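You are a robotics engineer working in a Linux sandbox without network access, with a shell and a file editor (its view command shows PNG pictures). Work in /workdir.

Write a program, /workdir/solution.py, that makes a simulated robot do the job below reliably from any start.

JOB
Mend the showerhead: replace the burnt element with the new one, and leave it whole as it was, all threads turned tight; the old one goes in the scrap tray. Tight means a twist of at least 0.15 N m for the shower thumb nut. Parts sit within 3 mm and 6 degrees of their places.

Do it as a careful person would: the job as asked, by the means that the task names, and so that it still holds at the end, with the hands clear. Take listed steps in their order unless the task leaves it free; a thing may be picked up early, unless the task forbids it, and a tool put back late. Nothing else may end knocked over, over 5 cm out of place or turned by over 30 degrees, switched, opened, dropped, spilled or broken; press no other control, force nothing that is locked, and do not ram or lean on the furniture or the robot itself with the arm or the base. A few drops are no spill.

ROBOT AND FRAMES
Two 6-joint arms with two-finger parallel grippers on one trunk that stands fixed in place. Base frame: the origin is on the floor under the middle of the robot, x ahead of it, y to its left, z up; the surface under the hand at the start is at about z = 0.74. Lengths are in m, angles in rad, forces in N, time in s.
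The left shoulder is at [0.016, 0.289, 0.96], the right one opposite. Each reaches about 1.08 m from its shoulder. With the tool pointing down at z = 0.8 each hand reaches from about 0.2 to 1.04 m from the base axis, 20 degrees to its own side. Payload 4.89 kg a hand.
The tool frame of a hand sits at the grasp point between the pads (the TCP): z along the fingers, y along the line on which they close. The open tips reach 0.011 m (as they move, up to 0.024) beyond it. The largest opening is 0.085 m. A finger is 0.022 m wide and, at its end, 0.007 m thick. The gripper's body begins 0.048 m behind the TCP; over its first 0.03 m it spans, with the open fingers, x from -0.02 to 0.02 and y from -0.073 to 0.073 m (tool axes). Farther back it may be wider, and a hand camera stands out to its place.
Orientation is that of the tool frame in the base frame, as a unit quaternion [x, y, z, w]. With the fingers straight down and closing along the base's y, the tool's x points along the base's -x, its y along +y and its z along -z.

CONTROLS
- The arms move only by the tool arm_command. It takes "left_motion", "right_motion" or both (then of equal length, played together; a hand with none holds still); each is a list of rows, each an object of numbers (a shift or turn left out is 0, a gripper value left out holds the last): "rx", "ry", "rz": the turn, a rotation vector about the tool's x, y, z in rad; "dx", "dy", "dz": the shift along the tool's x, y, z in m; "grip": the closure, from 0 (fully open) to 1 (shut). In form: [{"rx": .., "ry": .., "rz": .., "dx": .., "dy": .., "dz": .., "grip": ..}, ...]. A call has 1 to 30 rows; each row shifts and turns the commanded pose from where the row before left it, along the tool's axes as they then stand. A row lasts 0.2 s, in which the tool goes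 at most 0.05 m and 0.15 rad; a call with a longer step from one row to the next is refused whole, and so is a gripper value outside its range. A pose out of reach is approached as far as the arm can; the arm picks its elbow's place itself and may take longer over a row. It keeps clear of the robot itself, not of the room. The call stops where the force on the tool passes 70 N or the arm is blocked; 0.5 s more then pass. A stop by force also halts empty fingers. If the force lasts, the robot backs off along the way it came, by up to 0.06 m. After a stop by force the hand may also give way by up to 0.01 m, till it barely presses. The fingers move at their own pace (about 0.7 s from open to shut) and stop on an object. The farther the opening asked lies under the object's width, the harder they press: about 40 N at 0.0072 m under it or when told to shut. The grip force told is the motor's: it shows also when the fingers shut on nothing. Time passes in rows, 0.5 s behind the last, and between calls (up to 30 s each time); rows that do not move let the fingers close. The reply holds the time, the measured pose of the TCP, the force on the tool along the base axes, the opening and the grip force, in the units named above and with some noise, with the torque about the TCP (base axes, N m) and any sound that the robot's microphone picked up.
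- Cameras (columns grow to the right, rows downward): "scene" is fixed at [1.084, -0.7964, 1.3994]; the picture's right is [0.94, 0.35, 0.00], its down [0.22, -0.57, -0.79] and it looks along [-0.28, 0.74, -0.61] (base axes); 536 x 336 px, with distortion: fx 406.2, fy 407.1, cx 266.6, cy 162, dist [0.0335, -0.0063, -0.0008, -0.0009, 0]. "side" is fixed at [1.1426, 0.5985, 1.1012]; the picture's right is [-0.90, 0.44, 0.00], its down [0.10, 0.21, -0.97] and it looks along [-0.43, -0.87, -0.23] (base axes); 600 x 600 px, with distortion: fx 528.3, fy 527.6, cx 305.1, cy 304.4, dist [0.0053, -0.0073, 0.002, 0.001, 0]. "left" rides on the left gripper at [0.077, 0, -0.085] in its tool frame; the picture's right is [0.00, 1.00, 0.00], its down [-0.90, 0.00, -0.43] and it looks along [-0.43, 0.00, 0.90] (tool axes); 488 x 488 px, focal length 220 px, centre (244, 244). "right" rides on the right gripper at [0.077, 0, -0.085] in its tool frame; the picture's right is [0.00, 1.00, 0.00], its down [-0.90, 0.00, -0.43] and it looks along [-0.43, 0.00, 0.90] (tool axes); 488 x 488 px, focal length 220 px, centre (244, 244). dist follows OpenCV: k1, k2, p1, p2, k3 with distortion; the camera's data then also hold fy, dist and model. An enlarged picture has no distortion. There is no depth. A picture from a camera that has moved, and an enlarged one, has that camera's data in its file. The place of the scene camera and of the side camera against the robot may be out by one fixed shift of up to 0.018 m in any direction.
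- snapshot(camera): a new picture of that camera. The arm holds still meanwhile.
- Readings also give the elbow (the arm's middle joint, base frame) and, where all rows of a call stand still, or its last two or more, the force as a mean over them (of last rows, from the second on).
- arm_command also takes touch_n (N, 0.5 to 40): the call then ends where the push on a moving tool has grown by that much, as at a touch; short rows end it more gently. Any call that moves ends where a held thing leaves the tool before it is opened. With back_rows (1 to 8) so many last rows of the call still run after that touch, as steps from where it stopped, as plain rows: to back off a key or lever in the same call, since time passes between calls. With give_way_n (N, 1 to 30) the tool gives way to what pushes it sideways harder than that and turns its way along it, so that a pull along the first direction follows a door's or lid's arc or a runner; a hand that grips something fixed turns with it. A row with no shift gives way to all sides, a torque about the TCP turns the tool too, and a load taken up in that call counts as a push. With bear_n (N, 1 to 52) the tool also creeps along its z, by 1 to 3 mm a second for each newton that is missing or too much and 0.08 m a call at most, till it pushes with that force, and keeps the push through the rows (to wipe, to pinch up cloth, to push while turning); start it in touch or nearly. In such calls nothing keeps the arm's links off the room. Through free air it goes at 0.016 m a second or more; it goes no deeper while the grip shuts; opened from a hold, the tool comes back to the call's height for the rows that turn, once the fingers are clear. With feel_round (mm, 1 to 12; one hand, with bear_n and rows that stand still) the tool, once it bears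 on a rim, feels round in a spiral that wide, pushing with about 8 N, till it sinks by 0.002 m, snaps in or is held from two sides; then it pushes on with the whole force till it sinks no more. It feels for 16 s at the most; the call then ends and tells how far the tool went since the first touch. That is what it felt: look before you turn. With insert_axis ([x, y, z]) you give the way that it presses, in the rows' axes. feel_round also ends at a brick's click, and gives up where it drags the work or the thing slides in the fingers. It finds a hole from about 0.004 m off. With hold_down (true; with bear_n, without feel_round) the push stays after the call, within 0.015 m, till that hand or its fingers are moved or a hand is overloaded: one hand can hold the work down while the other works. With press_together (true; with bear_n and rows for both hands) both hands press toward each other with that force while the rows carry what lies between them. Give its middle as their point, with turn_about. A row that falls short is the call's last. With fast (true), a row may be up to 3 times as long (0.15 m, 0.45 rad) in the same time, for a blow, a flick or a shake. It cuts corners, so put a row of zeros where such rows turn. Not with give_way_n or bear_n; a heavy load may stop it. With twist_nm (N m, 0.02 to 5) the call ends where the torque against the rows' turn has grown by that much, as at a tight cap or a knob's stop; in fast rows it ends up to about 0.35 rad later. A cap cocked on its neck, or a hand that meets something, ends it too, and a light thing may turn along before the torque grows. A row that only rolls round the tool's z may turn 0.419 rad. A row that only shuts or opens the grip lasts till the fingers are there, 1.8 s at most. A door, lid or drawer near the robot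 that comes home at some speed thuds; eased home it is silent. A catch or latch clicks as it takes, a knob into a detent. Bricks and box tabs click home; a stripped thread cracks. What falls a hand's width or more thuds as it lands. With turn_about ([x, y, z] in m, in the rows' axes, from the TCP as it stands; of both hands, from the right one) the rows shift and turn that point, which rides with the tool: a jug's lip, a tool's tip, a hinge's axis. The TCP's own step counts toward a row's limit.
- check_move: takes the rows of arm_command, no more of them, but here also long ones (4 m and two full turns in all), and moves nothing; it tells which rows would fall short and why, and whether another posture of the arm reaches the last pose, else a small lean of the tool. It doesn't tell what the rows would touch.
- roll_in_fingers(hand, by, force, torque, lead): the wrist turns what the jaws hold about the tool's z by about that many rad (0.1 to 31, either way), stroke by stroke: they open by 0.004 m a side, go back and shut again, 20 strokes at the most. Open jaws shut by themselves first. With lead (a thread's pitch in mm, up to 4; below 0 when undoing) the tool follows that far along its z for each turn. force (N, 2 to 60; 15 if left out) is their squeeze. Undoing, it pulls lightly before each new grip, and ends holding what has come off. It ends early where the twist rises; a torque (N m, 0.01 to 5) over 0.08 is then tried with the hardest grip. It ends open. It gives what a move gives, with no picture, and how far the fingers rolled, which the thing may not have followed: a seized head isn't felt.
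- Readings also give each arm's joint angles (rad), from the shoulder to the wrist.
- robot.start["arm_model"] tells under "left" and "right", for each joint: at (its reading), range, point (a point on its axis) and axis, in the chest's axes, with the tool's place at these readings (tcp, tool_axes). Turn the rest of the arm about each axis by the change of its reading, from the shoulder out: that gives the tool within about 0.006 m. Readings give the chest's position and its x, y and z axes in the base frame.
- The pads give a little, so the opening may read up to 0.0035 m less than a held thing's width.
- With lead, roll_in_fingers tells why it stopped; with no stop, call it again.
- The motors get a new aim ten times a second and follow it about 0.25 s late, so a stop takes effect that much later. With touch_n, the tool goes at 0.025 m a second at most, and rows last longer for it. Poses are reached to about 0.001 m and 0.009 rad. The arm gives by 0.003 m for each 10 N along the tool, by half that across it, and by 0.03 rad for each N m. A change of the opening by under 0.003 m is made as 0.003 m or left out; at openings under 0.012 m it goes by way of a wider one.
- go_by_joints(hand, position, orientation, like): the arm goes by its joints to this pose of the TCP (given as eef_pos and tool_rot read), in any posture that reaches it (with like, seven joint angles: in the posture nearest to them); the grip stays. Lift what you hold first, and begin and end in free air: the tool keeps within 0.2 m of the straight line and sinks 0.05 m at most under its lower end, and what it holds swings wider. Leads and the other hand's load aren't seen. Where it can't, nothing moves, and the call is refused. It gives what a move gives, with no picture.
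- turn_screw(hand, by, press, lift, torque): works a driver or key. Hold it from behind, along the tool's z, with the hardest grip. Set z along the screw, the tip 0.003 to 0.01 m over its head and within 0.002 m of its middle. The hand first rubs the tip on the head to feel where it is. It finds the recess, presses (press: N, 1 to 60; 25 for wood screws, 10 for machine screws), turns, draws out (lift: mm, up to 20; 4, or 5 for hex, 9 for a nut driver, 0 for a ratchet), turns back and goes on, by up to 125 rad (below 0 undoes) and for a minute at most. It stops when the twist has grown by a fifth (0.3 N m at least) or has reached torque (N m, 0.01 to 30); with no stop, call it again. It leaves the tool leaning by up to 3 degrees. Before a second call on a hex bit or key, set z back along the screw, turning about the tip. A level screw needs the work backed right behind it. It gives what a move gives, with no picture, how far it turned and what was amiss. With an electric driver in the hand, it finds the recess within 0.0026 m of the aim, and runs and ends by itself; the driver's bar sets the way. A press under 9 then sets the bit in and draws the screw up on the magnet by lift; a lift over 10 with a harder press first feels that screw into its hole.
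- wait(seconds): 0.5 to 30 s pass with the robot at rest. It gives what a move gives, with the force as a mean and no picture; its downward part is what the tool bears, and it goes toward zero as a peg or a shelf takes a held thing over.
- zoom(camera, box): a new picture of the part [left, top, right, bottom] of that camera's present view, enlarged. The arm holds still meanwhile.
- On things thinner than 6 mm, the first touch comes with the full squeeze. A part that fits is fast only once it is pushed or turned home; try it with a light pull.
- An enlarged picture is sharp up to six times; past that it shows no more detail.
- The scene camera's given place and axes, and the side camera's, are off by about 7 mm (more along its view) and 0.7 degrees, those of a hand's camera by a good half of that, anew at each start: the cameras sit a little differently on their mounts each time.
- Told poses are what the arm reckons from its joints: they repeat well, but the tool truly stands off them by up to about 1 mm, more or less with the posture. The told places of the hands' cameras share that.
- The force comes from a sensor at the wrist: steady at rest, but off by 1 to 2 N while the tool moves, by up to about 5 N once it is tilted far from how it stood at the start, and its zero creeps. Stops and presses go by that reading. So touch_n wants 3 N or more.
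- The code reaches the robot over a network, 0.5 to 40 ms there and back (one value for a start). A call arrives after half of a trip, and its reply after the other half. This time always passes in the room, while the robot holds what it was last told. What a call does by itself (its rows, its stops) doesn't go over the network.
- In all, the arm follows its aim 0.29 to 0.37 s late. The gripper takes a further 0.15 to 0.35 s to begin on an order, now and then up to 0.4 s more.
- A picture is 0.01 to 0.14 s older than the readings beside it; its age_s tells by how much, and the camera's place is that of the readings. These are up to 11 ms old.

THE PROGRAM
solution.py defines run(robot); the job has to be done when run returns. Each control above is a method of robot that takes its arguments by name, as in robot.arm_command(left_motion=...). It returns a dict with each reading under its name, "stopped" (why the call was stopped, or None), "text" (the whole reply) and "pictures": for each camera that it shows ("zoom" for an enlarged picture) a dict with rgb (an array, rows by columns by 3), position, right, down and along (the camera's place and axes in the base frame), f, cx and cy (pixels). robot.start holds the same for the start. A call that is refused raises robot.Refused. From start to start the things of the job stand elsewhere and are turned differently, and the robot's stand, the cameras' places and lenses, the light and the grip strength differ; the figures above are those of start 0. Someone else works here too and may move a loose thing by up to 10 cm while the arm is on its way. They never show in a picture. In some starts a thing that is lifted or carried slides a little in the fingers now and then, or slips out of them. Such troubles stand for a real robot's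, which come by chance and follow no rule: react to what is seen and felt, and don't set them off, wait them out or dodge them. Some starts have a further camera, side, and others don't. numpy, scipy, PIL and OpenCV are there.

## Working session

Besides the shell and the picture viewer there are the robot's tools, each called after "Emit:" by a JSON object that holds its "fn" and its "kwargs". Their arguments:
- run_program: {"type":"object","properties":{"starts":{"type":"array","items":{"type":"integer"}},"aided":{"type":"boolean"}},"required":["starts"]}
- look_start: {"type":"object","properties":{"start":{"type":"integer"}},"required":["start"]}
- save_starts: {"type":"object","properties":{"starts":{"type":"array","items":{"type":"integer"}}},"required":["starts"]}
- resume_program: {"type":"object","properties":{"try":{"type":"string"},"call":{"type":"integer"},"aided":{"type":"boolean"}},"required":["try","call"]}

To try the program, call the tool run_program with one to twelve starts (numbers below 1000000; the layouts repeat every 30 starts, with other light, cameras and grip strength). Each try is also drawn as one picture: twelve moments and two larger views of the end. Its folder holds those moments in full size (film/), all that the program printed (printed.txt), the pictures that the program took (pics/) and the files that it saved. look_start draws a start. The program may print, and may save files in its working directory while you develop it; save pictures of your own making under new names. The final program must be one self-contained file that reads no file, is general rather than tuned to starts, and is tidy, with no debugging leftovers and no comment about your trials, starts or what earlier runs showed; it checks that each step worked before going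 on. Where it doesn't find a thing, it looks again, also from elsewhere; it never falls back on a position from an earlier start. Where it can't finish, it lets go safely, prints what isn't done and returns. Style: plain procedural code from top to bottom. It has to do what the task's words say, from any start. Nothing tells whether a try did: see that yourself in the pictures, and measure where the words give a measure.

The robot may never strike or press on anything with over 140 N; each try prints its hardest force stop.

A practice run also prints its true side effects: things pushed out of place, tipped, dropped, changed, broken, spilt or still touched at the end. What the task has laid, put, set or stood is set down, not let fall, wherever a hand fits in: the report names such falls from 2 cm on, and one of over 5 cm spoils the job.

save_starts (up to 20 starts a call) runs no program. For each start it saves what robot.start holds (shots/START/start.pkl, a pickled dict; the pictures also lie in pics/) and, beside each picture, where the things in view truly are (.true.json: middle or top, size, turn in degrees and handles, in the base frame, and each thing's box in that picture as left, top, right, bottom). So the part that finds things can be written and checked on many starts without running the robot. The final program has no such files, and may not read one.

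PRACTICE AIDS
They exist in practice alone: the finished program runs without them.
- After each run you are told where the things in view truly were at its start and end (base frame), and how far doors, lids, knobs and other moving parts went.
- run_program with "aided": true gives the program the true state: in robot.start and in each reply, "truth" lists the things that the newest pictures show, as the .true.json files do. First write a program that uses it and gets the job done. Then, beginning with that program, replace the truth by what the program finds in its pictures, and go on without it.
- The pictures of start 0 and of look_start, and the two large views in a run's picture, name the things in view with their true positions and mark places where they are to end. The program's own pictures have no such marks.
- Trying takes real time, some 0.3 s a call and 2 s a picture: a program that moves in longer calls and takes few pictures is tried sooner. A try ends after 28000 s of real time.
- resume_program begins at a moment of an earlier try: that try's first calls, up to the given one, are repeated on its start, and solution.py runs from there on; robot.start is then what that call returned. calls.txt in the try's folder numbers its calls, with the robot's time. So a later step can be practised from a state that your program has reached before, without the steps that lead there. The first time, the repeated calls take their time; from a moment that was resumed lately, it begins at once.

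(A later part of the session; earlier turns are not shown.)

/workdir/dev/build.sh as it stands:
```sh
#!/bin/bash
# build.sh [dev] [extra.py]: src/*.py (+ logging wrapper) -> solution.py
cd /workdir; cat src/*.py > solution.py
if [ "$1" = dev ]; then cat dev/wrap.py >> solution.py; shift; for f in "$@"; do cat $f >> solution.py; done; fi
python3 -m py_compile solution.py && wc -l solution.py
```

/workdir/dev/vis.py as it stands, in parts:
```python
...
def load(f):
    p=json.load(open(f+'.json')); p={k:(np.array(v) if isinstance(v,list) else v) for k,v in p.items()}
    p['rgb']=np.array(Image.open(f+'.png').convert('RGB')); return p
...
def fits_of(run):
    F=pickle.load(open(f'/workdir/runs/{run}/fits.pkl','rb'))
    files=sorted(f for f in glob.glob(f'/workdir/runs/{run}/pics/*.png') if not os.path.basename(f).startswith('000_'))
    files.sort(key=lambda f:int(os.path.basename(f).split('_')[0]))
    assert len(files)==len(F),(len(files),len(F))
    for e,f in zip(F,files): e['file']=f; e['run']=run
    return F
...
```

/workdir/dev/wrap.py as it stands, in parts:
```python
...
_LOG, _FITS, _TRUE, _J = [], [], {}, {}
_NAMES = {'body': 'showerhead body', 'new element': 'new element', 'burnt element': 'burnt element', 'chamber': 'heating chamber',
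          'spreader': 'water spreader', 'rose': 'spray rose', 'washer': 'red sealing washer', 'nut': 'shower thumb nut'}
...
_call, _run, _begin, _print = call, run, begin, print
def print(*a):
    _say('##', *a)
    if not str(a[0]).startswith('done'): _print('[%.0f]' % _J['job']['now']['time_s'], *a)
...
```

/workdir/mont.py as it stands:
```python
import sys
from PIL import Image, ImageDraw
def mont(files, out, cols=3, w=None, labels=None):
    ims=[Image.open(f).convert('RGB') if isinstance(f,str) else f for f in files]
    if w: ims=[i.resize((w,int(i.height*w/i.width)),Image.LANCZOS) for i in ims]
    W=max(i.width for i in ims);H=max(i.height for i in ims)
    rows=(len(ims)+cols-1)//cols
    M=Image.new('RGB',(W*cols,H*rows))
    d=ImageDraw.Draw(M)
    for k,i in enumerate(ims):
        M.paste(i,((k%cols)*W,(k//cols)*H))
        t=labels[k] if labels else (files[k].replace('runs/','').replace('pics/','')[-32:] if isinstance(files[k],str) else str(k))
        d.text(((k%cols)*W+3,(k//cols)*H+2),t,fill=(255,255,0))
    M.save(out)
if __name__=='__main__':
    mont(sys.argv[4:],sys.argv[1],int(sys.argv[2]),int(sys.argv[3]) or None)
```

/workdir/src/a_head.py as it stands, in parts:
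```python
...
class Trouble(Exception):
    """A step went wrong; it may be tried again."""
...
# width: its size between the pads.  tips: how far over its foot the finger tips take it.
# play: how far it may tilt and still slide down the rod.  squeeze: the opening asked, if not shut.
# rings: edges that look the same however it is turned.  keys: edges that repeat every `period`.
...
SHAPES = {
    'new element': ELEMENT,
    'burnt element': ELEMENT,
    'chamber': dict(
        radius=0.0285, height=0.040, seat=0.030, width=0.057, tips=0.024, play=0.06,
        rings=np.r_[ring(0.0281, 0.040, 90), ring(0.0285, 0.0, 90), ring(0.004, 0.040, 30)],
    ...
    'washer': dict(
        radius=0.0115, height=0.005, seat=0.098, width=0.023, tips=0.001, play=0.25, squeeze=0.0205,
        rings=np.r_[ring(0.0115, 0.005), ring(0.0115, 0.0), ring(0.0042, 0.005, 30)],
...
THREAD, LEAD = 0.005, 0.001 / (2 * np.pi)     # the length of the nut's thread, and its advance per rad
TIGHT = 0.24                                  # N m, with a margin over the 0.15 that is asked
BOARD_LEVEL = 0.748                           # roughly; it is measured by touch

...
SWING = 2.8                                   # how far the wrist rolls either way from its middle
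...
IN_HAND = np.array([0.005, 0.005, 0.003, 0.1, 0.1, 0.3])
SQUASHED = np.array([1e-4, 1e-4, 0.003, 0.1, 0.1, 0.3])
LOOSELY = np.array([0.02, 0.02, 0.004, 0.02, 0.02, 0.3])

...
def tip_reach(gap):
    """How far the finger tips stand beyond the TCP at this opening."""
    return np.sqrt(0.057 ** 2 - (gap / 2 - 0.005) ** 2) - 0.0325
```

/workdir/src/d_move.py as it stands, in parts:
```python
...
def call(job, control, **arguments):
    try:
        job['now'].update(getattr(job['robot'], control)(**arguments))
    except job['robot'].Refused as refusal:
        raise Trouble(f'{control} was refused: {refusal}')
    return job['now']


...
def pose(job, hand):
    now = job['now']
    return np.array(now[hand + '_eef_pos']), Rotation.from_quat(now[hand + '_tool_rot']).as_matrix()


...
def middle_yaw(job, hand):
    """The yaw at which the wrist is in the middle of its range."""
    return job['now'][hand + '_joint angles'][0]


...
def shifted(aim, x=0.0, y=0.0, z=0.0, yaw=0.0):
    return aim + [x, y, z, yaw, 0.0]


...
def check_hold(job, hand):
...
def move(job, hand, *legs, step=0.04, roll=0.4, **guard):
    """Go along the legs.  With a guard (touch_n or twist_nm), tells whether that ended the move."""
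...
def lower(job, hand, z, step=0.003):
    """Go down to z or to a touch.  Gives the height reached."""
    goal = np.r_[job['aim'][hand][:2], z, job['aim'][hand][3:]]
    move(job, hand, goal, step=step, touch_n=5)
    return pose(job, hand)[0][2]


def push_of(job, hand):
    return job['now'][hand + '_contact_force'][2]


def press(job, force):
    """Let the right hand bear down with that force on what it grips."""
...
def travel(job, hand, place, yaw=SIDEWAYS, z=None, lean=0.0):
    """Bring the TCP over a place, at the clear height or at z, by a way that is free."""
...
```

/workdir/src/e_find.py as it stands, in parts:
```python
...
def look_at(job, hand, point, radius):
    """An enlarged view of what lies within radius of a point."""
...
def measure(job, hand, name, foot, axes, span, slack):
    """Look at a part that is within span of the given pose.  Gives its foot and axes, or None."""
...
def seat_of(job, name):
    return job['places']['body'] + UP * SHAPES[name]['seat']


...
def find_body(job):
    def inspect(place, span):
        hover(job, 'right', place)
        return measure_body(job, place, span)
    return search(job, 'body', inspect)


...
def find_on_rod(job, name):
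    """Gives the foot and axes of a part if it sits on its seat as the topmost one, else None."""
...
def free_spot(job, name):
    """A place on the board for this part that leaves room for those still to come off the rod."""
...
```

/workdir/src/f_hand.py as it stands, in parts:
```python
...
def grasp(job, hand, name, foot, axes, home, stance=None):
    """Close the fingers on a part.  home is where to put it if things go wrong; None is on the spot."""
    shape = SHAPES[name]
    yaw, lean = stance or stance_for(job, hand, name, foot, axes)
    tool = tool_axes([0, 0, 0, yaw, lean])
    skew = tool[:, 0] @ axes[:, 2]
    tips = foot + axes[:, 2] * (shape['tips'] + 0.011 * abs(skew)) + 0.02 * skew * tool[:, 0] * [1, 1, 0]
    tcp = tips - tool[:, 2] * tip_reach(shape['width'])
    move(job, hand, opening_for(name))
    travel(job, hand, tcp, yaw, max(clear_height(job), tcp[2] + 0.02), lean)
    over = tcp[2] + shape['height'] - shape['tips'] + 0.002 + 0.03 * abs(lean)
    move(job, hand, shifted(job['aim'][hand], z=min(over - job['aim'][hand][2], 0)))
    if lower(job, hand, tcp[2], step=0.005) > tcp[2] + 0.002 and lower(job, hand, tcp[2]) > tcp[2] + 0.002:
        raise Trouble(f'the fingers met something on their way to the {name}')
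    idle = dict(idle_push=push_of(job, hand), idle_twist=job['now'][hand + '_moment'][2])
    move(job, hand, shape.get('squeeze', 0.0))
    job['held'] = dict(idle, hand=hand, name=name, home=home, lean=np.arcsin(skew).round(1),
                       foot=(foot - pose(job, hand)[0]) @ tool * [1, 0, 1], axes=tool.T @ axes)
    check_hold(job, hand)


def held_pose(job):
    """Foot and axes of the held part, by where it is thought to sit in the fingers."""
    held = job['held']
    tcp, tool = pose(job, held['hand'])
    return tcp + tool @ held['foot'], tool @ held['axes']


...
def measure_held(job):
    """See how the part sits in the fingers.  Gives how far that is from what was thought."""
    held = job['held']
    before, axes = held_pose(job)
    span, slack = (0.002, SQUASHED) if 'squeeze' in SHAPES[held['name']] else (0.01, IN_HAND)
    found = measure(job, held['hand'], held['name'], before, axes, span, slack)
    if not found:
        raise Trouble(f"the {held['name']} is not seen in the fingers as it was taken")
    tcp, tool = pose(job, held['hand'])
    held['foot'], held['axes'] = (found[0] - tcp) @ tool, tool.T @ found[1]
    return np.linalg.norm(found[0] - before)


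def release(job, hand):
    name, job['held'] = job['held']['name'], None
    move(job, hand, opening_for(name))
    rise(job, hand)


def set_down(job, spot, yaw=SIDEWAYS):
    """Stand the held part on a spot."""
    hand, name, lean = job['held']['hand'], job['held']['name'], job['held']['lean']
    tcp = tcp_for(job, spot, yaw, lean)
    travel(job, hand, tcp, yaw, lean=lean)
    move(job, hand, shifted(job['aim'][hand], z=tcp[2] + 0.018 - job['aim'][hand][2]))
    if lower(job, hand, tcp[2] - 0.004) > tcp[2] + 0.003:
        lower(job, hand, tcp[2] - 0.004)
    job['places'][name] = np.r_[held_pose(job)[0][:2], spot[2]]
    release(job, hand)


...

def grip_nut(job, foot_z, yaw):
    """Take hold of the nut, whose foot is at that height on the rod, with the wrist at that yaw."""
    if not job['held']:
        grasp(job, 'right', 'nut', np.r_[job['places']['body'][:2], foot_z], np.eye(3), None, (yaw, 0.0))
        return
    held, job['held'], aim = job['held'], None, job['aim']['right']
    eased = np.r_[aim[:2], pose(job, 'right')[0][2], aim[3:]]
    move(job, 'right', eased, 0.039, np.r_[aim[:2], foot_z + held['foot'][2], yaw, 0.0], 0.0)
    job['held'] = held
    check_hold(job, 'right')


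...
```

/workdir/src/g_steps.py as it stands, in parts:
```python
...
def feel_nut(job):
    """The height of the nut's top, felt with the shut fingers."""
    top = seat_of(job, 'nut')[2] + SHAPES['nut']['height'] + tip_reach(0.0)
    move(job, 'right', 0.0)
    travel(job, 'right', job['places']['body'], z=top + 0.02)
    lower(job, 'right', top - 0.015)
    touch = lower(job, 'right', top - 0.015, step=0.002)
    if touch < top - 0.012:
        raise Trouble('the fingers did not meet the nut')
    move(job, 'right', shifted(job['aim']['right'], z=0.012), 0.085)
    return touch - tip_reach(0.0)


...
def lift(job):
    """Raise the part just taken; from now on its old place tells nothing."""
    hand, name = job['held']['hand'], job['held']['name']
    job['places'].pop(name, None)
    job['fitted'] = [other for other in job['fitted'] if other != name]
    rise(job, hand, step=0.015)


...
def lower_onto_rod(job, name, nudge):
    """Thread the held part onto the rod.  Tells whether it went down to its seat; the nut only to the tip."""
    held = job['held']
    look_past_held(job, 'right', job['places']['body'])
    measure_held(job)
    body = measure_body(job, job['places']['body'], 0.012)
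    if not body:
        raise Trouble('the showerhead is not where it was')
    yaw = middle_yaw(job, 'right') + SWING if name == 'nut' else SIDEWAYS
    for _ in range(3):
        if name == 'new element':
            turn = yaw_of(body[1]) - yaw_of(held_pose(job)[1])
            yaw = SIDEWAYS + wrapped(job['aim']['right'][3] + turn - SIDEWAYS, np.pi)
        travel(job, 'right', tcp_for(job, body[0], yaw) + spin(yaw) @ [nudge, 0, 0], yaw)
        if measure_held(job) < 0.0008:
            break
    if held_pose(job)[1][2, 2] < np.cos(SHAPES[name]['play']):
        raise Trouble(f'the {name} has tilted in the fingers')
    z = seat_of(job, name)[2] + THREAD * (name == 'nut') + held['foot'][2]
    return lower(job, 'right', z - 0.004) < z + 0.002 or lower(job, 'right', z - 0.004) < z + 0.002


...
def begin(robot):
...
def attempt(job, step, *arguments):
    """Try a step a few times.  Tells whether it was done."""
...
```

```bash
cd /workdir
python3 - <<'E'
import pickle
F=pickle.load(open('runs/018_start4/fits.pkl','rb')); last=None
for e in F:
    b=e['truth'].get('showerhead body')
    if b and (b['centre'],b['yaw'])!=last: print(e['n'],b['centre'],b['yaw']); last=(b['centre'],b['yaw'])
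E
sed -n '/done: fit the chamber/,/done: fit the spreader/p' runs/016_start8/log.txt | cut -c1-215 | grep -v " go_ "; grep -B3 -A16 "trouble: the new el" runs/016_start8/log.txt | cut -c1-200
```

```text
4 [0.73, -0.12, 0.802] 127.0
68 [0.752, -0.111, 0.802] 112.0
 381.5 ## done: fit the chamber
 384.3 c258 arm 9 r [ 832.3 -550.8  902.6] [-89.8  -0. ] F [ 0.1 -0.2  0. ] Mz 0.01 gap 0.0751 f 0.1
 385.2 c260   fit spreader q 0.98 [ 831.8 -551.3  747.6] moved [-0.4 -0.2  0. ] yaw -0.0 tilt 0.0 err [-0.2 -0.3 -0.4] yaw 66 tilt 0 t 0.1
 386.6 c261 arm 1 r [ 832.1 -551.1  902.8] [-89.8  -0.1] F [-0.3  0.5  0. ] Mz 0.0 gap 0.0653 f 0.0
 389.0 c263 arm 4 r [ 831.9 -551.   778.5] [-89.8  -0.2] F [ 0.  -0.2  0.5] Mz 0.0 gap 0.0653 f 0.1
 390.1 c264 arm 2 touch_n r [ 832.1 -550.9  771.1] [-89.8  -0.1] F [-0.3  0.1  0.7] Mz 0.01 gap 0.0653 f 0.1
 392.3 c265 arm 1 r [ 832.1 -550.9  771.1] [-89.8  -0.1] F [-0.1  0.1  0.5] Mz 0.01 gap 0.0447 f 34.8
 394.8 c266 arm 9 r [ 831.7 -550.7  902.9] [-89.8  -0.1] F [ 0.  -0.4 -0.5] Mz -0.01 gap 0.0447 f 35.0
 396.9 c267 arm 7 r [ 835.2 -272.6  902.6] [-89.8  -0.2] F [-0.1  0.1  0.1] Mz -0.01 gap 0.0441 f 33.4
 397.8 c269   fit spreader q 0.46 [ 834.8 -279.   882. ] moved [-0.4 -6.   2.8] yaw -0.2 tilt 3.8 err [-0.2 -7.  -4. ] yaw 68 tilt 0 t 0.1
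 397.8 c270   fit body q 0.76 [ 835.6 -196.7  747.6] moved [ 0.  -0.1 -0. ] yaw -6.9 tilt 0.0  t 0.2
 399.4 c271 arm 3 r [ 836.3 -190.2  902.2] [-89.8  -0.2] F [ 0.  -0.4 -0.1] Mz -0.02 gap 0.0441 f 32.7
 400.3 c273   fit spreader q 0.51 [ 836.2 -192.1  882.7] moved [0.2 4.9 1. ] yaw -0.4 tilt 3.5 err [ 0.2 -2.1 -3.3] yaw 68 tilt 0 t 0.1
 401.4 c275   fit spreader q 0.88 [ 835.3 -195.2  886. ] moved [-0.1  1.3  3.4] yaw -0.1 tilt 1.4 err [-0.7 -1.2 -0. ] yaw 68 tilt 0 t 0.1
 402.4 c277   fit spreader q 0.89 [ 835.9 -196.4  886. ] moved [0.  0.1 0.2] yaw 1.2 tilt 1.4 err [-0.1 -0.4  0. ] yaw 68 tilt 0 t 0.1
 408.0 c278 arm 25 touch_n r [ 836.2 -196.7  839.7] [-89.8  -0.2] F [ 0.2 -0.2  1.3] Mz 0.03 gap 0.0441 f 33.4 stopped in row 25 (right hand): the force on the tool changed by as much as was asked; the commanded pos
 409.1 c279 arm 4 touch_n r [ 836.2 -196.7  839.7] [-89.8  -0.2] F [0.2 0.1 1.2] Mz 0.03 gap 0.0441 f 33.4 stopped in row 3 (right hand): the force on the tool changed by as much as was asked; the commanded pose now
 410.2 c280 arm 2 r [ 835.7 -196.8  902.9] [-89.8  -0.1] F [-0.2  0.3  0.1] Mz 0.0 gap 0.0441 f 33.6
 411.4 c281 arm 2 r [ 835.4 -272.9  903.1] [-89.8  -0.1] F [-0.4  0.1  0.2] Mz 0.01 gap 0.0441 f 33.2
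 412.2 c283   fit spreader q 0.86 [ 835.2 -272.7  887.3] moved [0.  0.4 0.6] yaw -0.5 tilt 1.7 err [-0.8 -0.7  1.3] yaw 68 tilt 0 t 0.1
 412.2 c284   fit body q 0.78 [ 835.6 -196.9  747.6] moved [-0.  -0.1 -0. ] yaw -7.1 tilt 0.0  t 0.2
 413.7 c285 arm 2 r [ 835.4 -198.6  902.8] [-89.8  -0.2] F [ 0.1 -0.4 -0.3] Mz -0.01 gap 0.0441 f 33.0
 414.6 c287   fit spreader q 0.85 [ 835.1 -198.3  887.2] moved [-0.   0.1  0. ] yaw -3.4 tilt 1.5 err [ 0.1 -0.3  1.2] yaw 68 tilt 0 t 0.1
 417.8 c288 arm 25 touch_n r [ 835.6 -198.8  873.1] [-89.8  -0.1] F [-0.6  0.2  1.1] Mz 0.03 gap 0.0441 f 33.0 stopped in row 12 (right hand): the force on the tool changed by as much as was asked; the commanded pos
 418.9 c289 arm 15 touch_n r [ 835.5 -198.8  873.1] [-89.8  -0.1] F [-0.5  0.3  1.2] Mz 0.02 gap 0.0441 f 32.7 stopped in row 3 (right hand): the force on the tool changed by as much as was asked; the commanded pose
 419.8 c290 arm 1 r [ 835.9 -198.9  902.5] [-89.8  -0.2] F [-0.4  0.3 -0.3] Mz -0.01 gap 0.0441 f 33.4
 420.9 c291 arm 2 r [ 835.4 -273.3  902.3] [-89.8  -0.1] F [-0.2  0.2 -0.1] Mz -0.01 gap 0.0441 f 33.6
 421.8 c293   fit spreader q 0.81 [ 835.2 -272.7  887.1] moved [0.  0.3 0.3] yaw -4.8 tilt 1.6 err [0.2 0.3 1.1] yaw 68 tilt 0 t 0.1
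 421.8 c294   fit body q 0.75 [ 835.8 -196.8  747.6] moved [ 0.2  0.1 -0. ] yaw 3.2 tilt 0.0  t 0.2
 423.4 c295 arm 2 r [ 836.2 -196.1  902.6] [-89.8  -0.1] F [ 0.1 -0.5 -0.1] Mz -0.01 gap 0.0441 f 33.2
 424.3 c297   fit spreader q 0.85 [ 835.7 -195.3  887.1] moved [ 0.  -0.1 -0. ] yaw -7.2 tilt 1.4 err [-0.3  0.7  1.1] yaw 68 tilt 0 t 0.1
 429.9 c298 arm 25 touch_n r [ 835.9 -196.2  839.8] [-89.8  -0.1] F [0.1 0.1 1.5] Mz 0.01 gap 0.0441 f 33.1 stopped in row 25 (right hand): the force on the tool changed by as much as was asked; the commanded pose n
 431.1 c299 arm 4 touch_n r [ 835.9 -196.2  839.8] [-89.8  -0.2] F [0.2 0.2 1.5] Mz 0.0 gap 0.0441 f 33.3 stopped in row 3 (right hand): the force on the tool changed by as much as was asked; the commanded pose now 
 431.1 ## trouble: the spreader does not go onto the rod
 432.2 c300 arm 2 r [ 835.7 -196.1  902.6] [-89.8  -0.1] F [ 0.1 -0.1 -0.2] Mz -0.01 gap 0.0441 f 33.3
 434.7 c301 arm 9 r [ 832.8 -551.7  902.6] [-89.8  -0.1] F [-0.1  0.3 -0.4] Mz -0.02 gap 0.0441 f 33.4
 437.1 c303 arm 4 r [ 831.9 -552.   781.3] [-89.8  -0.1] F [-0.6  0.   0.4] Mz -0.01 gap 0.0441 f 33.0
 439.0 c304 arm 8 touch_n r [ 832.  -552.   770.1] [-89.8  -0.2] F [0.2 0.2 1.5] Mz 0.01 gap 0.0441 f 33.3 stopped in row 7 (right hand): the force on the tool changed by as much as was asked; the commanded pose now
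 440.1 c305 arm 4 touch_n r [ 831.9 -552.   770.1] [-89.8  -0.2] F [ 0.1 -0.1  1.7] Mz 0.0 gap 0.0441 f 33.5 stopped in row 3 (right hand): the force on the tool changed by as much as was asked; the commanded pose n
 441.4 c306 arm 1 r [ 831.9 -552.   770.1] [-89.8  -0.2] F [0.2 0.1 0.7] Mz 0.01 gap 0.0653 f 0.0
 442.9 c307 arm 4 r [ 831.6 -551.9  902.3] [-89.8  -0.1] F [ 0.   0.  -0.8] Mz -0.02 gap 0.0653 f 0.1
 443.8 c309   fit spreader q 0.96 [ 831.3 -552.   747.6] moved [-0.3 -0.7  0. ] yaw 2.7 tilt 0.0 err [-0.7 -0.  -0.4] yaw 68 tilt 0 t 0.1
 444.8 c310 arm 1 r [ 831.6 -551.9  902.1] [-89.8  -0.2] F [-0.1  0.  -0.8] Mz -0.02 gap 0.0653 f 0.0
 447.2 c312 arm 4 r [ 831.5 -551.6  778.8] [-89.8  -0.2] F [ 0.  -0.5  0.2] Mz 0.01 gap 0.0653 f 0.0
 448.3 c313 arm 2 touch_n r [ 831.5 -551.8  770.9] [-89.8  -0.2] F [-0.2  0.1  0.3] Mz 0.01 gap 0.0653 f 0.0
 450.5 c314 arm 1 r [ 831.5 -551.8  770.6] [-89.8  -0.2] F [ 0.1 -0.1  0.4] Mz 0.01 gap 0.0444 f 34.4
 453.0 c315 arm 9 r [ 830.9 -551.9  903. ] [-89.8  -0.2] F [ 0.  -0.2 -0.3] Mz 0.0 gap 0.0444 f 34.6
 455.1 c316 arm 7 r [ 835.3 -273.1  903.2] [-89.8  -0.2] F [ 0.  -0.8  0. ] Mz 0.03 gap 0.0444 f 34.8
 456.0 c318   fit spreader q 0.90 [ 835.  -273.3  881. ] moved [-0.2  0.1  0.8] yaw 4.4 tilt 1.6 err [-0.  -0.3  0. ] yaw 68 tilt 0 t 0.1
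 456.0 c319   fit body q 0.77 [ 835.7 -196.6  747.6] moved [-0.1  0.2 -0. ] yaw -3.8 tilt 0.0  t 0.2
 457.4 c320 arm 2 r [ 836.2 -196.1  902.3] [-89.8  -0.2] F [-0.2 -0.5  0. ] Mz -0.01 gap 0.0444 f 34.6
 458.3 c322   fit spreader q 0.87 [ 835.9 -196.6  880.3] moved [0. 0. 0.] yaw 2.0 tilt 1.6 err [-0.1  0.4  0.3] yaw 68 tilt 0 t 0.1
 463.8 c323 arm 23 touch_n r [ 836.2 -196.8  840.3] [-89.8  -0.2] F [-0.4 -0.6  1.2] Mz 0.0 gap 0.0444 f 34.5 stopped in row 23 (right hand): the force on the tool changed by as much as was asked; the commanded pose
 465.1 c324 arm 1 r [ 836.2 -196.8  840.3] [-89.8  -0.2] F [ 0.  -0.4  0.2] Mz 0.0 gap 0.0655 f 0.0
 466.2 c325 arm 2 r [ 835.8 -196.9  903.3] [-89.8  -0.1] F [-0.1 -0.1 -0.3] Mz -0.01 gap 0.0655 f 0.1
 467.1 c327   fit body q 0.72 [ 835.6 -196.8  747.6] moved [-0.2 -0.2  0. ] yaw -27.2 tilt 0.0  t 0.2
 467.1 c328   fit spreader q 0.91 [ 835.9 -197.5  817.6] moved [ 0.3 -0.6  0. ] yaw -0.0 tilt 0.0 err [-0.1 -0.5 -0.4] yaw 68 tilt 0 t 0.1
 467.1 ## done: fit the spreader
 292.9 c187 arm 3 r [ 718.6 -240.1  807.1] [-99.7  -0.2] F [-0.3  0.   0.3] Mz 0.02 gap 0.0412 f 0.0
 294.4 c188 arm 4 touch_n r [ 718.3 -240.3  787.7] [-99.7  -0.2] F [-0.1 -0.3  0.3] Mz 0.01 gap 0.0409 f 0.0
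 295.9 c189 arm 1 r [ 718.2 -240.4  787.7] [-99.7  -0.2] F [-0.2 -0.4  0.4] Mz 0.02 gap 0.0 f 20.4
 295.9 ## trouble: the new element is not between the fingers
 297.6 c190 arm 1 r [ 718.2 -240.4  787.7] [-99.7  -0.2] F [-0.1 -0.3  0.4] Mz 0.01 gap 0.0447 f 0.1
 298.9 c191 arm 3 r [ 718.5 -240.7  902.2] [-99.7  -0.2] F [-0.1  0.1 -0.1] Mz -0.01 gap 0.0447 f 0.1
 299.9 c192 arm 1 r [ 718.4 -240.6  902.1] [-89.8  -0.1] F [-0.5  0.1 -0.2] Mz -0.01 gap 0.0447 f 0.1
 300.8 c193 go_ 0 r [ 718.4 -240.6  902.1] [-89.8  -0.2] F [-0.5  0.  -0.2] Mz -0.02 gap 0.0447 f 0.1
 300.8 c194   fit new element q 0.00 [ 718.6 -240.7  747.6] moved [0. 0. 0.] yaw 0.0 tilt 0.0 err [51.6 78.3 -0.4] yaw 69 tilt 0 t 0.3
 304.2 c195 arm 12 r [ 760.  -150.1 1156. ] [-0.  -0.2] F [-0.5  0.  -0.2] Mz 0.01 gap 0.0447 f 0.1
 305.1 c196 go_ 0 r [ 759.6 -150.  1157.5] [-0.1 -0.2] F [-0.1  0.3  0.4] Mz 0.0 gap 0.0447 f 0.0
 308.6 c198 arm 12 r [ 661.5 -315.7  903. ] [-90.2  -0.1] F [-0.2  0.   0.5] Mz 0.02 gap 0.0447 f 0.1
 309.5 c199 go_ 0 r [ 662.6 -316.2  902.9] [-90.2  -0.1] F [-0.2 -0.1  0.2] Mz 0.0 gap 0.0447 f 0.0
 309.5 c200   fit new element q 0.63 [ 666.8 -319.5  747.6] moved [ 4.8 -3.7  0. ] yaw 67.8 tilt 0.0 err [-0.2 -0.5 -0.4] yaw 69 tilt 0 t 0.4
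 311.5 c201 arm 1 r [ 662.6 -316.2  902.9] [-90.2  -0.1] F [-0.3  0.   0.2] Mz -0.01 gap 0.0409 f 0.0
 312.8 c202 arm 3 r [ 666.6 -319.2  902.4] [-112.3   -0.1] F [-0.3 -0.1 -0.1] Mz -0.01 gap 0.0409 f 0.0
 313.7 c203 go_ 0 r [ 666.6 -319.4  902.7] [-112.2   -0.1] F [-0.4  0.1 -0.4] Mz -0.01 gap 0.0409 f 0.0
 315.0 c204 arm 3 r [ 666.7 -319.3  806.9] [-112.2   -0.1] F [-0.1 -0.1  0.3] Mz 0.01 gap 0.0409 f 0.0
 316.5 c205 arm 4 touch_n r [ 666.5 -319.4  787.5] [-112.2   -0.1] F [ 0.2 -0.1  0.4] Mz 0.01 gap 0.0409 f 0.0
 318.0 c206 arm 1 r [ 666.5 -319.4  787.4] [-112.2   -0.1] F [ 0.2 -0.3  0.4] Mz 0.0 gap 0.0232 f 34.8
```

```bash
cd /workdir && sed -n '26,75p' runs/018_start4/log.txt | cut -c1-200
```

```text
  38.5 c26 arm 12 r [ 760.1 -150.  1156.9] [-0.1 -0.1] F [-0.7  0.5 -0.3] Mz 0.01 gap 0.0853 f 0.0
  39.4 c27 go_ 0 r [ 760.1 -150.1 1157.1] [-0.2 -0.1] F [-0.7  0.5  0. ] Mz 0.01 gap 0.0853 f 0.0
  42.7 c29 arm 12 r [ 752.4 -149.   903.1] [-89.9  -0.2] F [-0.5  0.1  0.2] Mz 0.0 gap 0.0853 f 0.2
  43.6 c30 go_ 0 r [ 752.5 -149.1  902.8] [-89.9  -0.1] F [-0.6  0.3 -0.1] Mz -0.01 gap 0.0853 f 0.1
  43.6 c31   fit rose q 0.85 [ 752.6 -148.8  781.7] moved [ 0.1  0.1 -0. ] yaw -8.0 tilt 0.0 err [-0.4  0.2 -0.3] yaw 127 tilt 0 t 0.0
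  43.6 c32   fit nut q 0.69 [ 753.2 -149.   850.7] moved [ 0.5 -0.2 -0. ] yaw -6.7 tilt 0.0 err [ 0.2  0.  -0.3] yaw 127 tilt 0 t 0.2
  45.4 c33 arm 1 r [ 752.4 -149.3  902.3] [-89.9  -0.1] F [-0.9  0.7  0. ] Mz 0.0 gap 0.0481 f 0.0
  46.7 c34 arm 3 r [ 752.8 -148.7  902.3] [-149.3   -0.1] F [-0.3  0.1 -0.4] Mz -0.01 gap 0.0481 f 0.1
  47.6 c35 go_ 0 r [ 752.9 -148.8  902.5] [-149.3   -0.1] F [ 0.1  0.4 -0.2] Mz 0.0 gap 0.0481 f 0.1
  48.5 c36 arm 1 r [ 752.9 -148.7  892.2] [-149.1   -0.1] F [-0.3  0.  -0.2] Mz 0.01 gap 0.0481 f 0.0
  50.1 c37 arm 4 touch_n r [ 753.1 -148.6  876.5] [-149.1   -0.1] F [-0.5 -0.1 -0.4] Mz 0.0 gap 0.0481 f 0.1
  52.2 c38 arm 1 r [ 753.1 -148.5  876.6] [-149.1   -0.1] F [-0.5  0.3 -0.1] Mz 0.02 gap 0.0296 f 44.2
  53.4 c39 arm 2 r [ 753.1 -148.5  876.6] [-149.1   -0.1] F [-1.8 -0.7  8. ] Mz 0.01 gap 0.0296 f 44.3
  56.9 c40 arm 14 r [ 753.1 -149.   877.4] [171.4  -0.1] F [ 0.9 -1.3  7.4] Mz -0.04 gap 0.0296 f 43.5
  62.2 c41 arm 17 r [ 753.1 -148.7  878.3] [-149.5   -0.2] F [ 0.  -0.6 -0.1] Mz -0.03 gap 0.0296 f 43.7
  63.3 c42 arm 2 r [ 753.2 -148.7  878.3] [-149.5   -0.2] F [-1.6 -0.9  7.9] Mz -0.03 gap 0.0296 f 43.9
  66.8 c43 arm 14 r [ 753.2 -148.9  879.2] [171.1  -0.1] F [-1.  -0.6  7.5] Mz -0.03 gap 0.0296 f 43.7
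  72.1 c44 arm 17 r [ 753.2 -148.6  878.8] [-149.6   -0.1] F [-0.3  0.5  0.6] Mz -0.02 gap 0.0293 f 44.1
  73.2 c45 arm 2 r [ 753.2 -148.6  878.8] [-149.6   -0.1] F [-1.2 -0.2  5.8] Mz -0.03 gap 0.0293 f 43.8
  76.7 c46 arm 14 r [ 753.2 -148.9  879.7] [171.1  -0. ] F [ 1.3 -0.5  5.4] Mz -0.01 gap 0.0293 f 44.1
  82.4 c47 arm 17 r [ 753.  -148.6  880.9] [-149.6   -0.1] F [ 0.5 -0.4  0.7] Mz -0.02 gap 0.0293 f 44.0
  83.5 c48 arm 2 r [ 753.1 -148.6  880.9] [-149.6    0. ] F [-1.3 -0.4  7.6] Mz -0.03 gap 0.0293 f 44.0
  87.1 c49 arm 14 r [ 753.1 -148.6  882. ] [171.3   0. ] F [-1.1 -0.2  6. ] Mz -0.01 gap 0.0293 f 44.1
  94.3 c50 arm 30 r [ 752.8 -148.9  883.9] [-53.1  -0.1] F [ 0.3  0.2 -0.1] Mz 0.01 gap 0.0389 f 0.0
  98.6 c51 arm 13 r [ 752.7 -148.9  884. ] [-149.5   -0.2] F [ 0.3 -0.7  0. ] Mz -0.03 gap 0.0299 f 43.6
  99.7 c52 arm 2 r [ 752.8 -148.9  884. ] [-149.5   -0.1] F [-1.3 -0.8  7.7] Mz 0.0 gap 0.0299 f 44.2
 103.2 c53 arm 14 r [ 752.7 -148.5  885. ] [171.4  -0.1] F [-1.8 -0.7  7.9] Mz -0.03 gap 0.0299 f 44.0
 110.3 c54 arm 30 r [ 752.3 -149.   886.7] [-53.1  -0.1] F [ 1.  -1.  -0.1] Mz 0.04 gap 0.0391 f 0.1
 114.6 c55 arm 13 r [ 753.3 -149.8  886.2] [-149.3   -0. ] F [ 1.6 -2.6  1.8] Mz 0.04 gap 0.0293 f 44.3
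 115.5 c56 arm 1 r [ 753.4 -149.8  886.1] [-149.3   -0. ] F [ 2.5 -1.7  8.1] Mz 0.0 gap 0.0293 f 43.9
 119.0 c57 arm 14 r [ 752.7 -148.3  883.4] [171.6  -0.1] F [-0.1 -0.1 -0.5] Mz 0.01 gap 0.0287 f 43.9
 120.3 c58 arm 3 r [ 752.4 -148.5  891.2] [171.6  -0.1] F [ 0.4  0.2 -0.7] Mz -0.02 gap 0.0287 f 43.9
 121.4 c59 arm 2 r [ 752.5 -148.4  907.4] [171.6   0. ] F [-0.2  0.5 -0.3] Mz -0.02 gap 0.0287 f 44.1
 128.1 c60 arm 30 r [795.2 -11.5 907.2] [-66.   -0.3] F [-0.1  0.2 -0.2] Mz 0.0 gap 0.0287 f 43.6
 129.4 c61 arm 3 r [799.5   1.9 907.2] [-89.8   0.1] F [ 0.  -0.1 -0.5] Mz -0.01 gap 0.0287 f 43.7
 130.4 c62 go_ 0 r [799.8   2.5 902.6] [-89.8   0.1] F [0.5 0.2 0. ] Mz 0.01 gap 0.0287 f 43.5
 131.7 c63 arm 3 r [800.2   2.5 791.4] [-89.8   0.1] F [-0.2  0.4 -0.4] Mz 0.0 gap 0.0287 f 43.5
 133.9 c64 arm 8 touch_n r [799.9   2.5 774.2] [-89.8   0.1] F [-0.4  0.4  0.7] Mz 0.01 gap 0.0287 f 43.6 stopped in row 8 (right hand): the force on the tool changed by as much as was asked; the comm
 135.4 c65 arm 1 r [799.9   2.5 774.2] [-89.8   0.1] F [-0.1  0.3 -0.4] Mz 0.01 gap 0.0484 f 0.1
 136.9 c66 arm 4 r [799.9   2.6 902.3] [-89.8   0.1] F [-0.3 -0.2 -0.2] Mz 0.0 gap 0.0484 f 0.0
 137.8 c67 go_ 0 r [800.    2.5 902.4] [-89.8   0.1] F [-0.2  0.  -0.4] Mz 0.0 gap 0.0484 f 0.0
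 137.8 c68   fit nut q 0.75 [799.8 -10.4 747.7] moved [ -0.2 -12.5  -0. ] yaw -1.6 tilt 0.0 err [-0.2  0.6 -0.3] yaw -17 tilt 0 t 0.3
 141.3 c69 arm 12 r [ 759.9 -149.6 1157.1] [-0.1 -0.2] F [-0.2 -0.3 -0.2] Mz 0.01 gap 0.0484 f 0.2
 142.2 c70 go_ 0 r [ 760.  -149.5 1157.3] [-0.2 -0.2] F [ 0.1  0.  -0.1] Mz 0.0 gap 0.0484 f 0.0
 145.5 c72 arm 12 r [ 752.7 -148.8  903.1] [-90.2  -0.2] F [ 0.   0.2 -0.2] Mz -0.01 gap 0.0484 f 0.1
 146.4 c73 go_ 0 r [ 752.8 -148.9  903.2] [-90.2  -0.2] F [-0.1  0.5  0. ] Mz -0.01 gap 0.0484 f 0.1
 146.4 c74   fit rose q 0.06 [ 759.2 -142.7  781.7] moved [ 6.5  6.  -0. ] yaw 20.9 tilt 0.0 err [-6.8  2.3 -0.3] yaw 112 tilt 0 t 0.1
 146.4 c75   fit body q 0.18 [ 765.7 -145.2  747.7] moved [13.1  3.6  0. ] yaw 59.0 tilt 0.0  t 0.3
 149.9 c76 arm 12 r [ 759.2 -149.9 1157. ] [-0.1 -0. ] F [-0.2  0.3 -0.1] Mz -0.01 gap 0.0484 f 0.1
 150.9 c77 go_ 0 r [ 759.3 -149.9 1157. ] [-0.1 -0. ] F [ 0.1  0.2 -0.4] Mz -0.02 gap 0.0484 f 0.1
```

```bash
cd /workdir && python3 - <<'E'
import sys; sys.path.insert(0,'dev')
from vis import *
ims=[];lab=[]
for r in ('018_start1','018_start3','018_start4'):
    F=fits_of(r); Z=[e for e in F if e['control']=='zoom' and not e['fits']]
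    for e in Z[:1]+Z[2:3]+Z[4:5]:
        im=Image.open(e['file']).convert('RGB'); ims.append(im); lab.append(f"{r} {e['n']} gap {e['gap']}")
mont(ims[:8],'m.png',4,0,lab)
E
```

```text
(no output)
```

View /workdir/m.png

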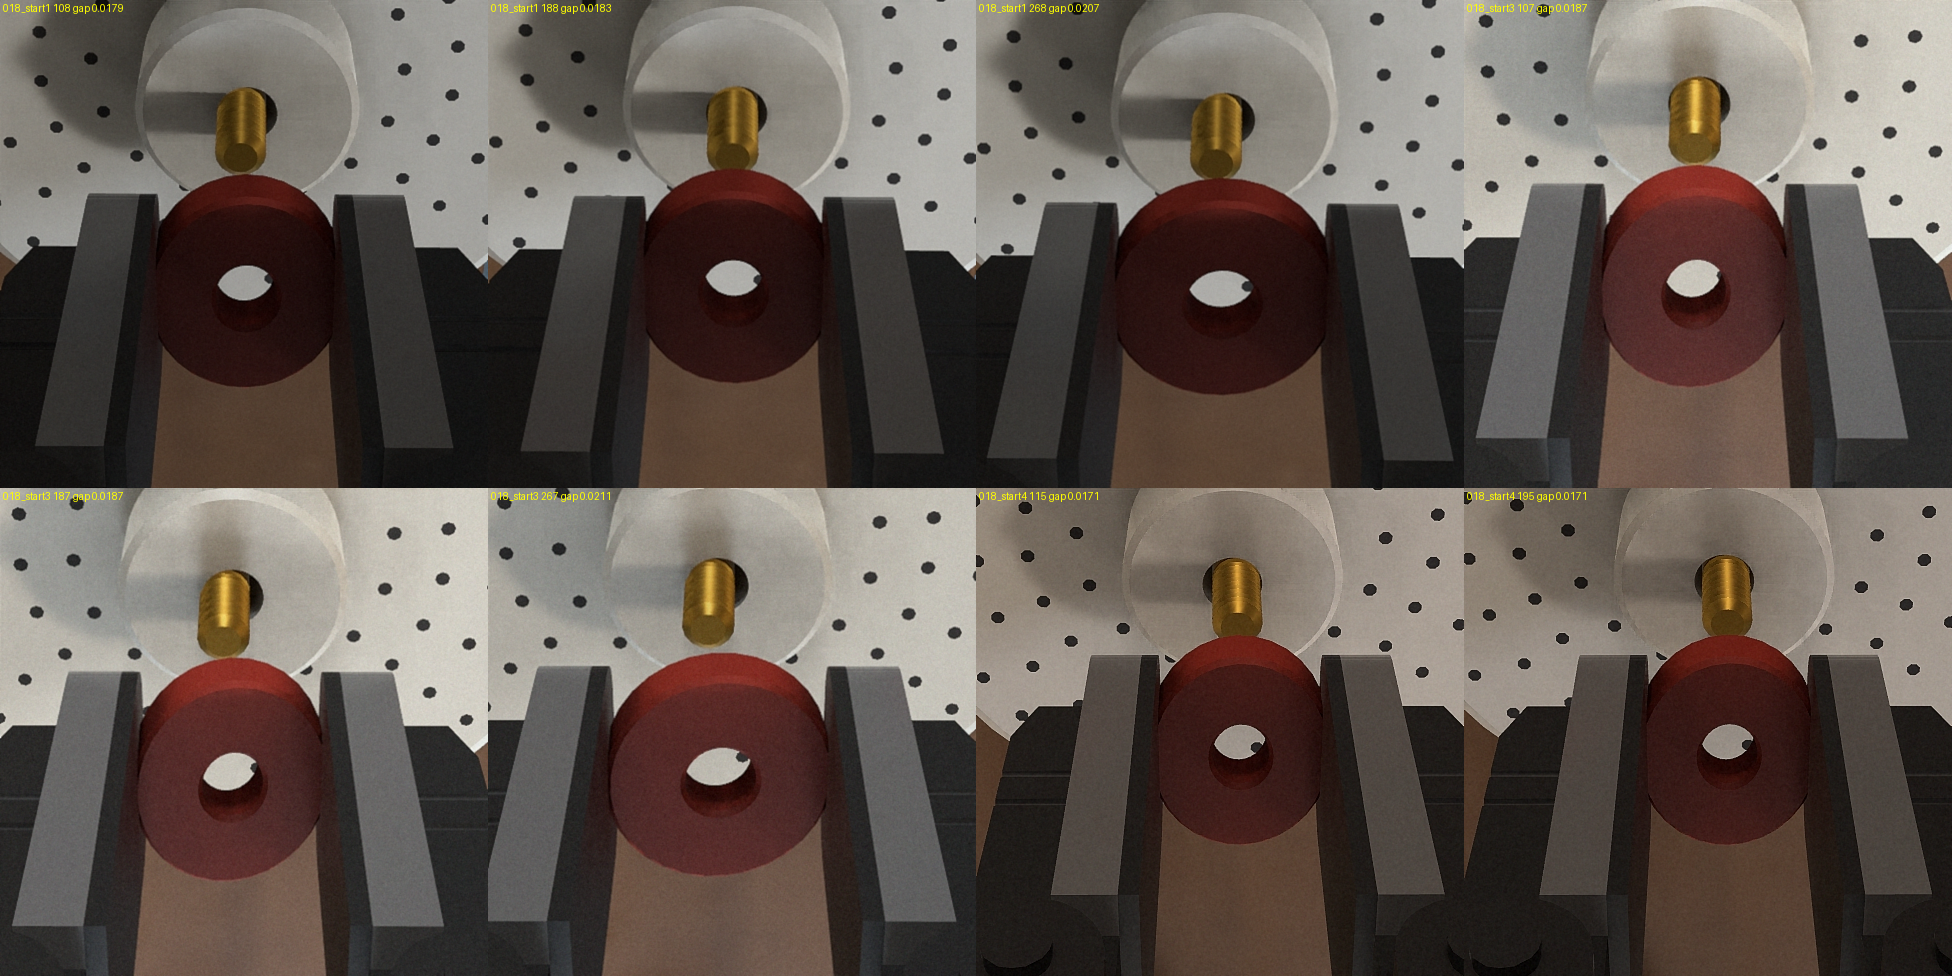

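```bash
cd /workdir && rm -rf /tmp/src_v016 && cp -r src /tmp/src_v016 && python3 - <<'E'
import re
def sub(f,a,b,n=1):
    s=open(f).read(); assert s.count(a)>=1,(f,a); open(f,'w').write(s.replace(a,b) if n==0 else s.replace(a,b,n))
A,D,F,G='src/a_head.py','src/d_move.py','src/f_hand.py','src/g_steps.py'
sub(A,"  squeeze: the opening asked, if not shut.","")
sub(A,"play=0.25, squeeze=0.0205,","play=0.25,")
sub(A,"SQUASHED = np.array([1e-4, 1e-4, 0.003, 0.1, 0.1, 0.3])\n","")
sub(A,"TIGHT = 0.24 ","TIGHT = 0.26 ")
sub(D,'''    """Go down to z or to a touch.  Gives the height reached."""
    goal = np.r_[job['aim'][hand][:2], z, job['aim'][hand][3:]]
    move(job, hand, goal, step=step, touch_n=5)
''','''    """Go down to z, or to where a touch is felt twice.  Gives the height reached."""
    goal, touch = np.r_[job['aim'][hand][:2], z, job['aim'][hand][3:]], np.inf
    while move(job, hand, goal, step=step, touch_n=5) and pose(job, hand)[0][2] < touch - 0.0007:
        touch = pose(job, hand)[0][2]
''')
sub(F," > tcp[2] + 0.002 and lower(job, hand, tcp[2]) > tcp[2] + 0.002:"," > tcp[2] + 0.002:")
sub(F,"shape.get('squeeze', 0.0)","0.0")
sub(F,'''    before, axes = held_pose(job)
    span, slack = (0.002, SQUASHED) if 'squeeze' in SHAPES[held['name']] else (0.01, IN_HAND)
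    found = measure(job, held['hand'], held['name'], before, axes, span, slack)
''','''    if held['name'] == 'washer':               # the grip squeezes it out of shape
        return 0.0
    before, axes = held_pose(job)
    found = measure(job, held['hand'], held['name'], before, axes, 0.01, IN_HAND)
''')
sub(F,'''    if lower(job, hand, tcp[2] - 0.004) > tcp[2] + 0.003:
        lower(job, hand, tcp[2] - 0.004)
''','''    lower(job, hand, tcp[2] - 0.008)
''')
s=open(F).read(); i=s.index('def grip_nut')
s=s[:i]+'''def ease(job):
    """The aim at which the right hand stays where it is and presses no more."""
    aim = job['aim']['right']
    return np.r_[aim[:2], pose(job, 'right')[0][2], aim[3:]]


def grip_nut(job, foot_z, yaw):
    """Take hold of the nut, whose foot is at that height on the rod, with the wrist at that yaw."""
    foot = np.r_[job['places']['body'][:2], foot_z]
    if not job['held']:
        grasp(job, 'right', 'nut', foot, np.eye(3), None, (yaw, 0.0))
        return
    held, job['held'] = job['held'], None
    move(job, 'right', ease(job), 0.039, np.r_[ease(job)[:3], yaw, 0.0])
    job['aim']['right'] = ease(job)
    move(job, 'right', np.r_[ease(job)[:2], foot_z + held['foot'][2], yaw, 0.0], 0.0)
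    job['held'] = held
    check_hold(job, 'right')


def turn_nut(job, angle, force, **manner):
    """Bear on the gripped nut and turn it along its thread; a positive angle undoes it."""
    press(job, force)
    return move(job, 'right', shifted(job['aim']['right'], z=angle * LEAD, yaw=angle), **manner)


def on_thread(job):
    """Pull lightly at the gripped nut.  Tells whether the weight of the showerhead comes with it."""
    eased = ease(job)
    move(job, 'right', shifted(eased, z=0.0035), step=0.003)
    caught = job['held']['idle_push'] - push_of(job, 'right') > 2.7
    if caught:
        move(job, 'right', eased, step=0.002)
    return caught


def undo_nut(job):
    """Unscrew the nut, stroke by stroke, until it comes free; only loosening it takes a push."""
    yaw, rise_by = middle_yaw(job, 'right') - SWING, 2 * SWING * LEAD
    grip_nut(job, seat_of(job, 'nut')[2], yaw)
    turn_nut(job, 0.6, PUSH, roll=0.06)
    turn_nut(job, 2 * SWING - 0.6, 0)
    for count in range(1, 10):
        if count * rise_by > THREAD and not on_thread(job):
            return
        grip_nut(job, seat_of(job, 'nut')[2] + min(count * rise_by, THREAD), yaw)
        turn_nut(job, 2 * SWING, 0)
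    raise Trouble('the nut does not come off')


def start_nut(job):
    """Give the nut, which rests on the rod's tip, its first turn.  Tells whether the thread has taken it."""
    home, job['held']['home'] = job['held']['home'], None
    turn_nut(job, -2 * SWING, PUSH / 2, roll=0.2, twist_nm=0.1)
    if not on_thread(job):
        job['held']['home'] = home
    return job['held']['home'] is None


def tighten_nut(job):
    """Run the nut down to its seat, then tighten it while pressing so that the body stays put."""
    find_body(job)
    seat, yaw = seat_of(job, 'nut')[2], middle_yaw(job, 'right') + SWING
    for count in range(1, 9):
        grip_nut(job, seat + max(THREAD - count * 2 * SWING * LEAD, 0.0), yaw)
        if turn_nut(job, -2 * SWING, PUSH, roll=0.1, twist_nm=0.08):
            break
    else:
        raise Trouble('the nut does not run down the thread')
    if job['aim']['right'][3] < yaw - 2 * SWING + 0.9:
        grip_nut(job, seat, yaw)
    for _ in range(22):
        turn_nut(job, -0.04, PUSH, roll=0.021)
        if held_pose(job)[0][2] < seat - 0.01:
            raise Trouble('the fingers slide down the nut')
        if job['now']['right_moment'][2] - job['held']['idle_twist'] > TIGHT:
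            press(job, 0)
            release(job, 'right')
            return
    raise Trouble('the nut does not get tight')
'''
open(F,'w').write(s)
sub(A,"BOARD_LEVEL = ","PUSH = 9.0                                    # N on the nut; its friction keeps the body from turning\nBOARD_LEVEL = ")
sub(G,"    lower(job, 'right', top - 0.015)\n    touch = lower(job, 'right', top - 0.015, step=0.002)","    touch = lower(job, 'right', top - 0.015, step=0.002)")
sub(G,'''    z = seat_of(job, name)[2] + THREAD * (name == 'nut') + held['foot'][2]
    return lower(job, 'right', z - 0.004) < z + 0.002 or lower(job, 'right', z - 0.004) < z + 0.002
''','''    shape = SHAPES[name]
    seat = seat_of(job, name)[2] + THREAD * (name == 'nut')
    landing = seat + max(held['foot'][2], tip_reach(shape['width']) - shape['tips'])
    return lower(job, 'right', seat + held['foot'][2] - 0.004) < landing + shape.get('drop', 0.002)
''')
sub(A,"play=0.25,","play=0.25, drop=0.011,")
sub(A,"# play: how far it may tilt and still slide down the rod.","# play: how far it may tilt and still slide down the rod.  drop: how far it slides by itself.")
E
cat > dev/x_drop.py <<'E'

# forced drops at take-off: where do parts end?
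def _run(robot):
    job = begin(robot); rng = np.random.default_rng(int(robot.start['right_eef_pos'][0] * 1e4))
    attempt(job, calibrate); attempt(job, find_tray)
    def truth(name):
        call(job, 'snapshot', camera='right'); t = _TRUE.get(_NAMES[name]); b = job['places']['body']
        return t and ('at %s z %s tilt %s' % ((np.array(t['centre'][:2]) - b[:2]) * 1e3, t['foot_top_z'], t['tilt']), t)
    victim = ['nut', 'washer', 'rose', 'spreader'][_PICK[round(robot.start['truth'][0]['yaw'])] if False else rng.integers(4)]
    for name in job['fitted'][::-1]:
        if name != victim and name != 'nut' or name == 'nut' and victim != 'nut':
            attempt(job, take_off, name); continue
        if name == 'nut': find_on_rod(job, name); undo_nut(job)
        else: grasp(job, 'right', name, *find_on_rod(job, name), None)
        d = rng.normal(0, .0015, 2)
        move(job, 'right', shifted(job['aim']['right'], z=0.04), step=0.015); move(job, 'right', shifted(job['aim']['right'], *d))
        release(job, 'right'); travel(job, 'right', job['places']['body'] - [0, .077, 0], z=job['level'] + .2)
        look_at(job, 'right', job['places']['body'] + [0, 0, .08], .09)
        _print(name, d * 1e3, (truth(name) or ['unseen'])[0]); break
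E
dev/build.sh dev
```

```text
1150 solution.py
```

```bash
cd /workdir && python3 - <<'E'
def sub(f,a,b):
    s=open(f).read(); assert s.count(a)==1,(f,a); open(f,'w').write(s.replace(a,b))
sub('src/g_steps.py',"tip_reach(shape['width']) - shape['tips'])","tip_reach(shape['width']))")
E
cat > dev/x_drop.py <<'E'

# forced drops at take-off: where do parts end?
def _run(robot):
    job = begin(robot); seed = int(abs(robot.start['pictures']['right']['rgb'].astype(int).sum())); rng = np.random.default_rng(seed)
    attempt(job, calibrate); attempt(job, find_tray)
    def truth(name):
        travel(job, 'right', job['places']['body'] - [0, .077, 0], z=job['level'] + .2)
        look_at(job, 'right', job['places']['body'] + [0, 0, .08], .1); t = _TRUE.get(_NAMES[name]); b = job['places']['body']
        if not t: call(job, 'snapshot', camera='right'); t = _TRUE.get(_NAMES[name])
        _print(name, 'c%d' % _J['n'], t and 'at %s z %s tilt %s' % ((np.array(t['centre'][:2]) - b[:2]) * 1e3, t['foot_top_z'], t['tilt']))
        return t
    for name in ['nut', 'washer', 'rose', 'spreader']:
        for k in range(3):
            if name == 'nut' and k == 0: find_on_rod(job, name); undo_nut(job)
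            elif name == 'nut': grasp(job, 'right', name, np.r_[t['centre'][:2], t['foot_top_z'][0]], np.eye(3), None)
            else: grasp(job, 'right', name, seat_of(job, name), np.eye(3), None)
            d = rng.normal(0, .002 + .001 * k, 2)
            if name == 'rose' and seed % 2: set_down(job, spot); break
            move(job, 'right', shifted(job['aim']['right'], z=0.045), step=0.015); move(job, 'right', shifted(job['aim']['right'], *d))
            release(job, 'right'); _print('   offset', d * 1e3); t = truth(name)
            if not t or t['tilt'] > 3 or np.linalg.norm(np.array(t['centre'][:2]) - job['places']['body'][:2]) > .004: break
        else:
            if name == 'nut': grasp(job, 'right', name, np.r_[t['centre'][:2], t['foot_top_z'][0]], np.eye(3), None); lift(job); set_down(job, job['tray'])
            else: attempt(job, take_off, name)
        if name in job['fitted'] and name in ('rose', 'spreader') and not (name == 'rose' and seed % 2): return
        job['fitted'] = [n for n in job['fitted'] if n != name]
        if name == 'washer': spot = free_spot(job, 'rose')
E
dev/build.sh dev dev/x_drop.py
```

```text
1177 solution.py
```

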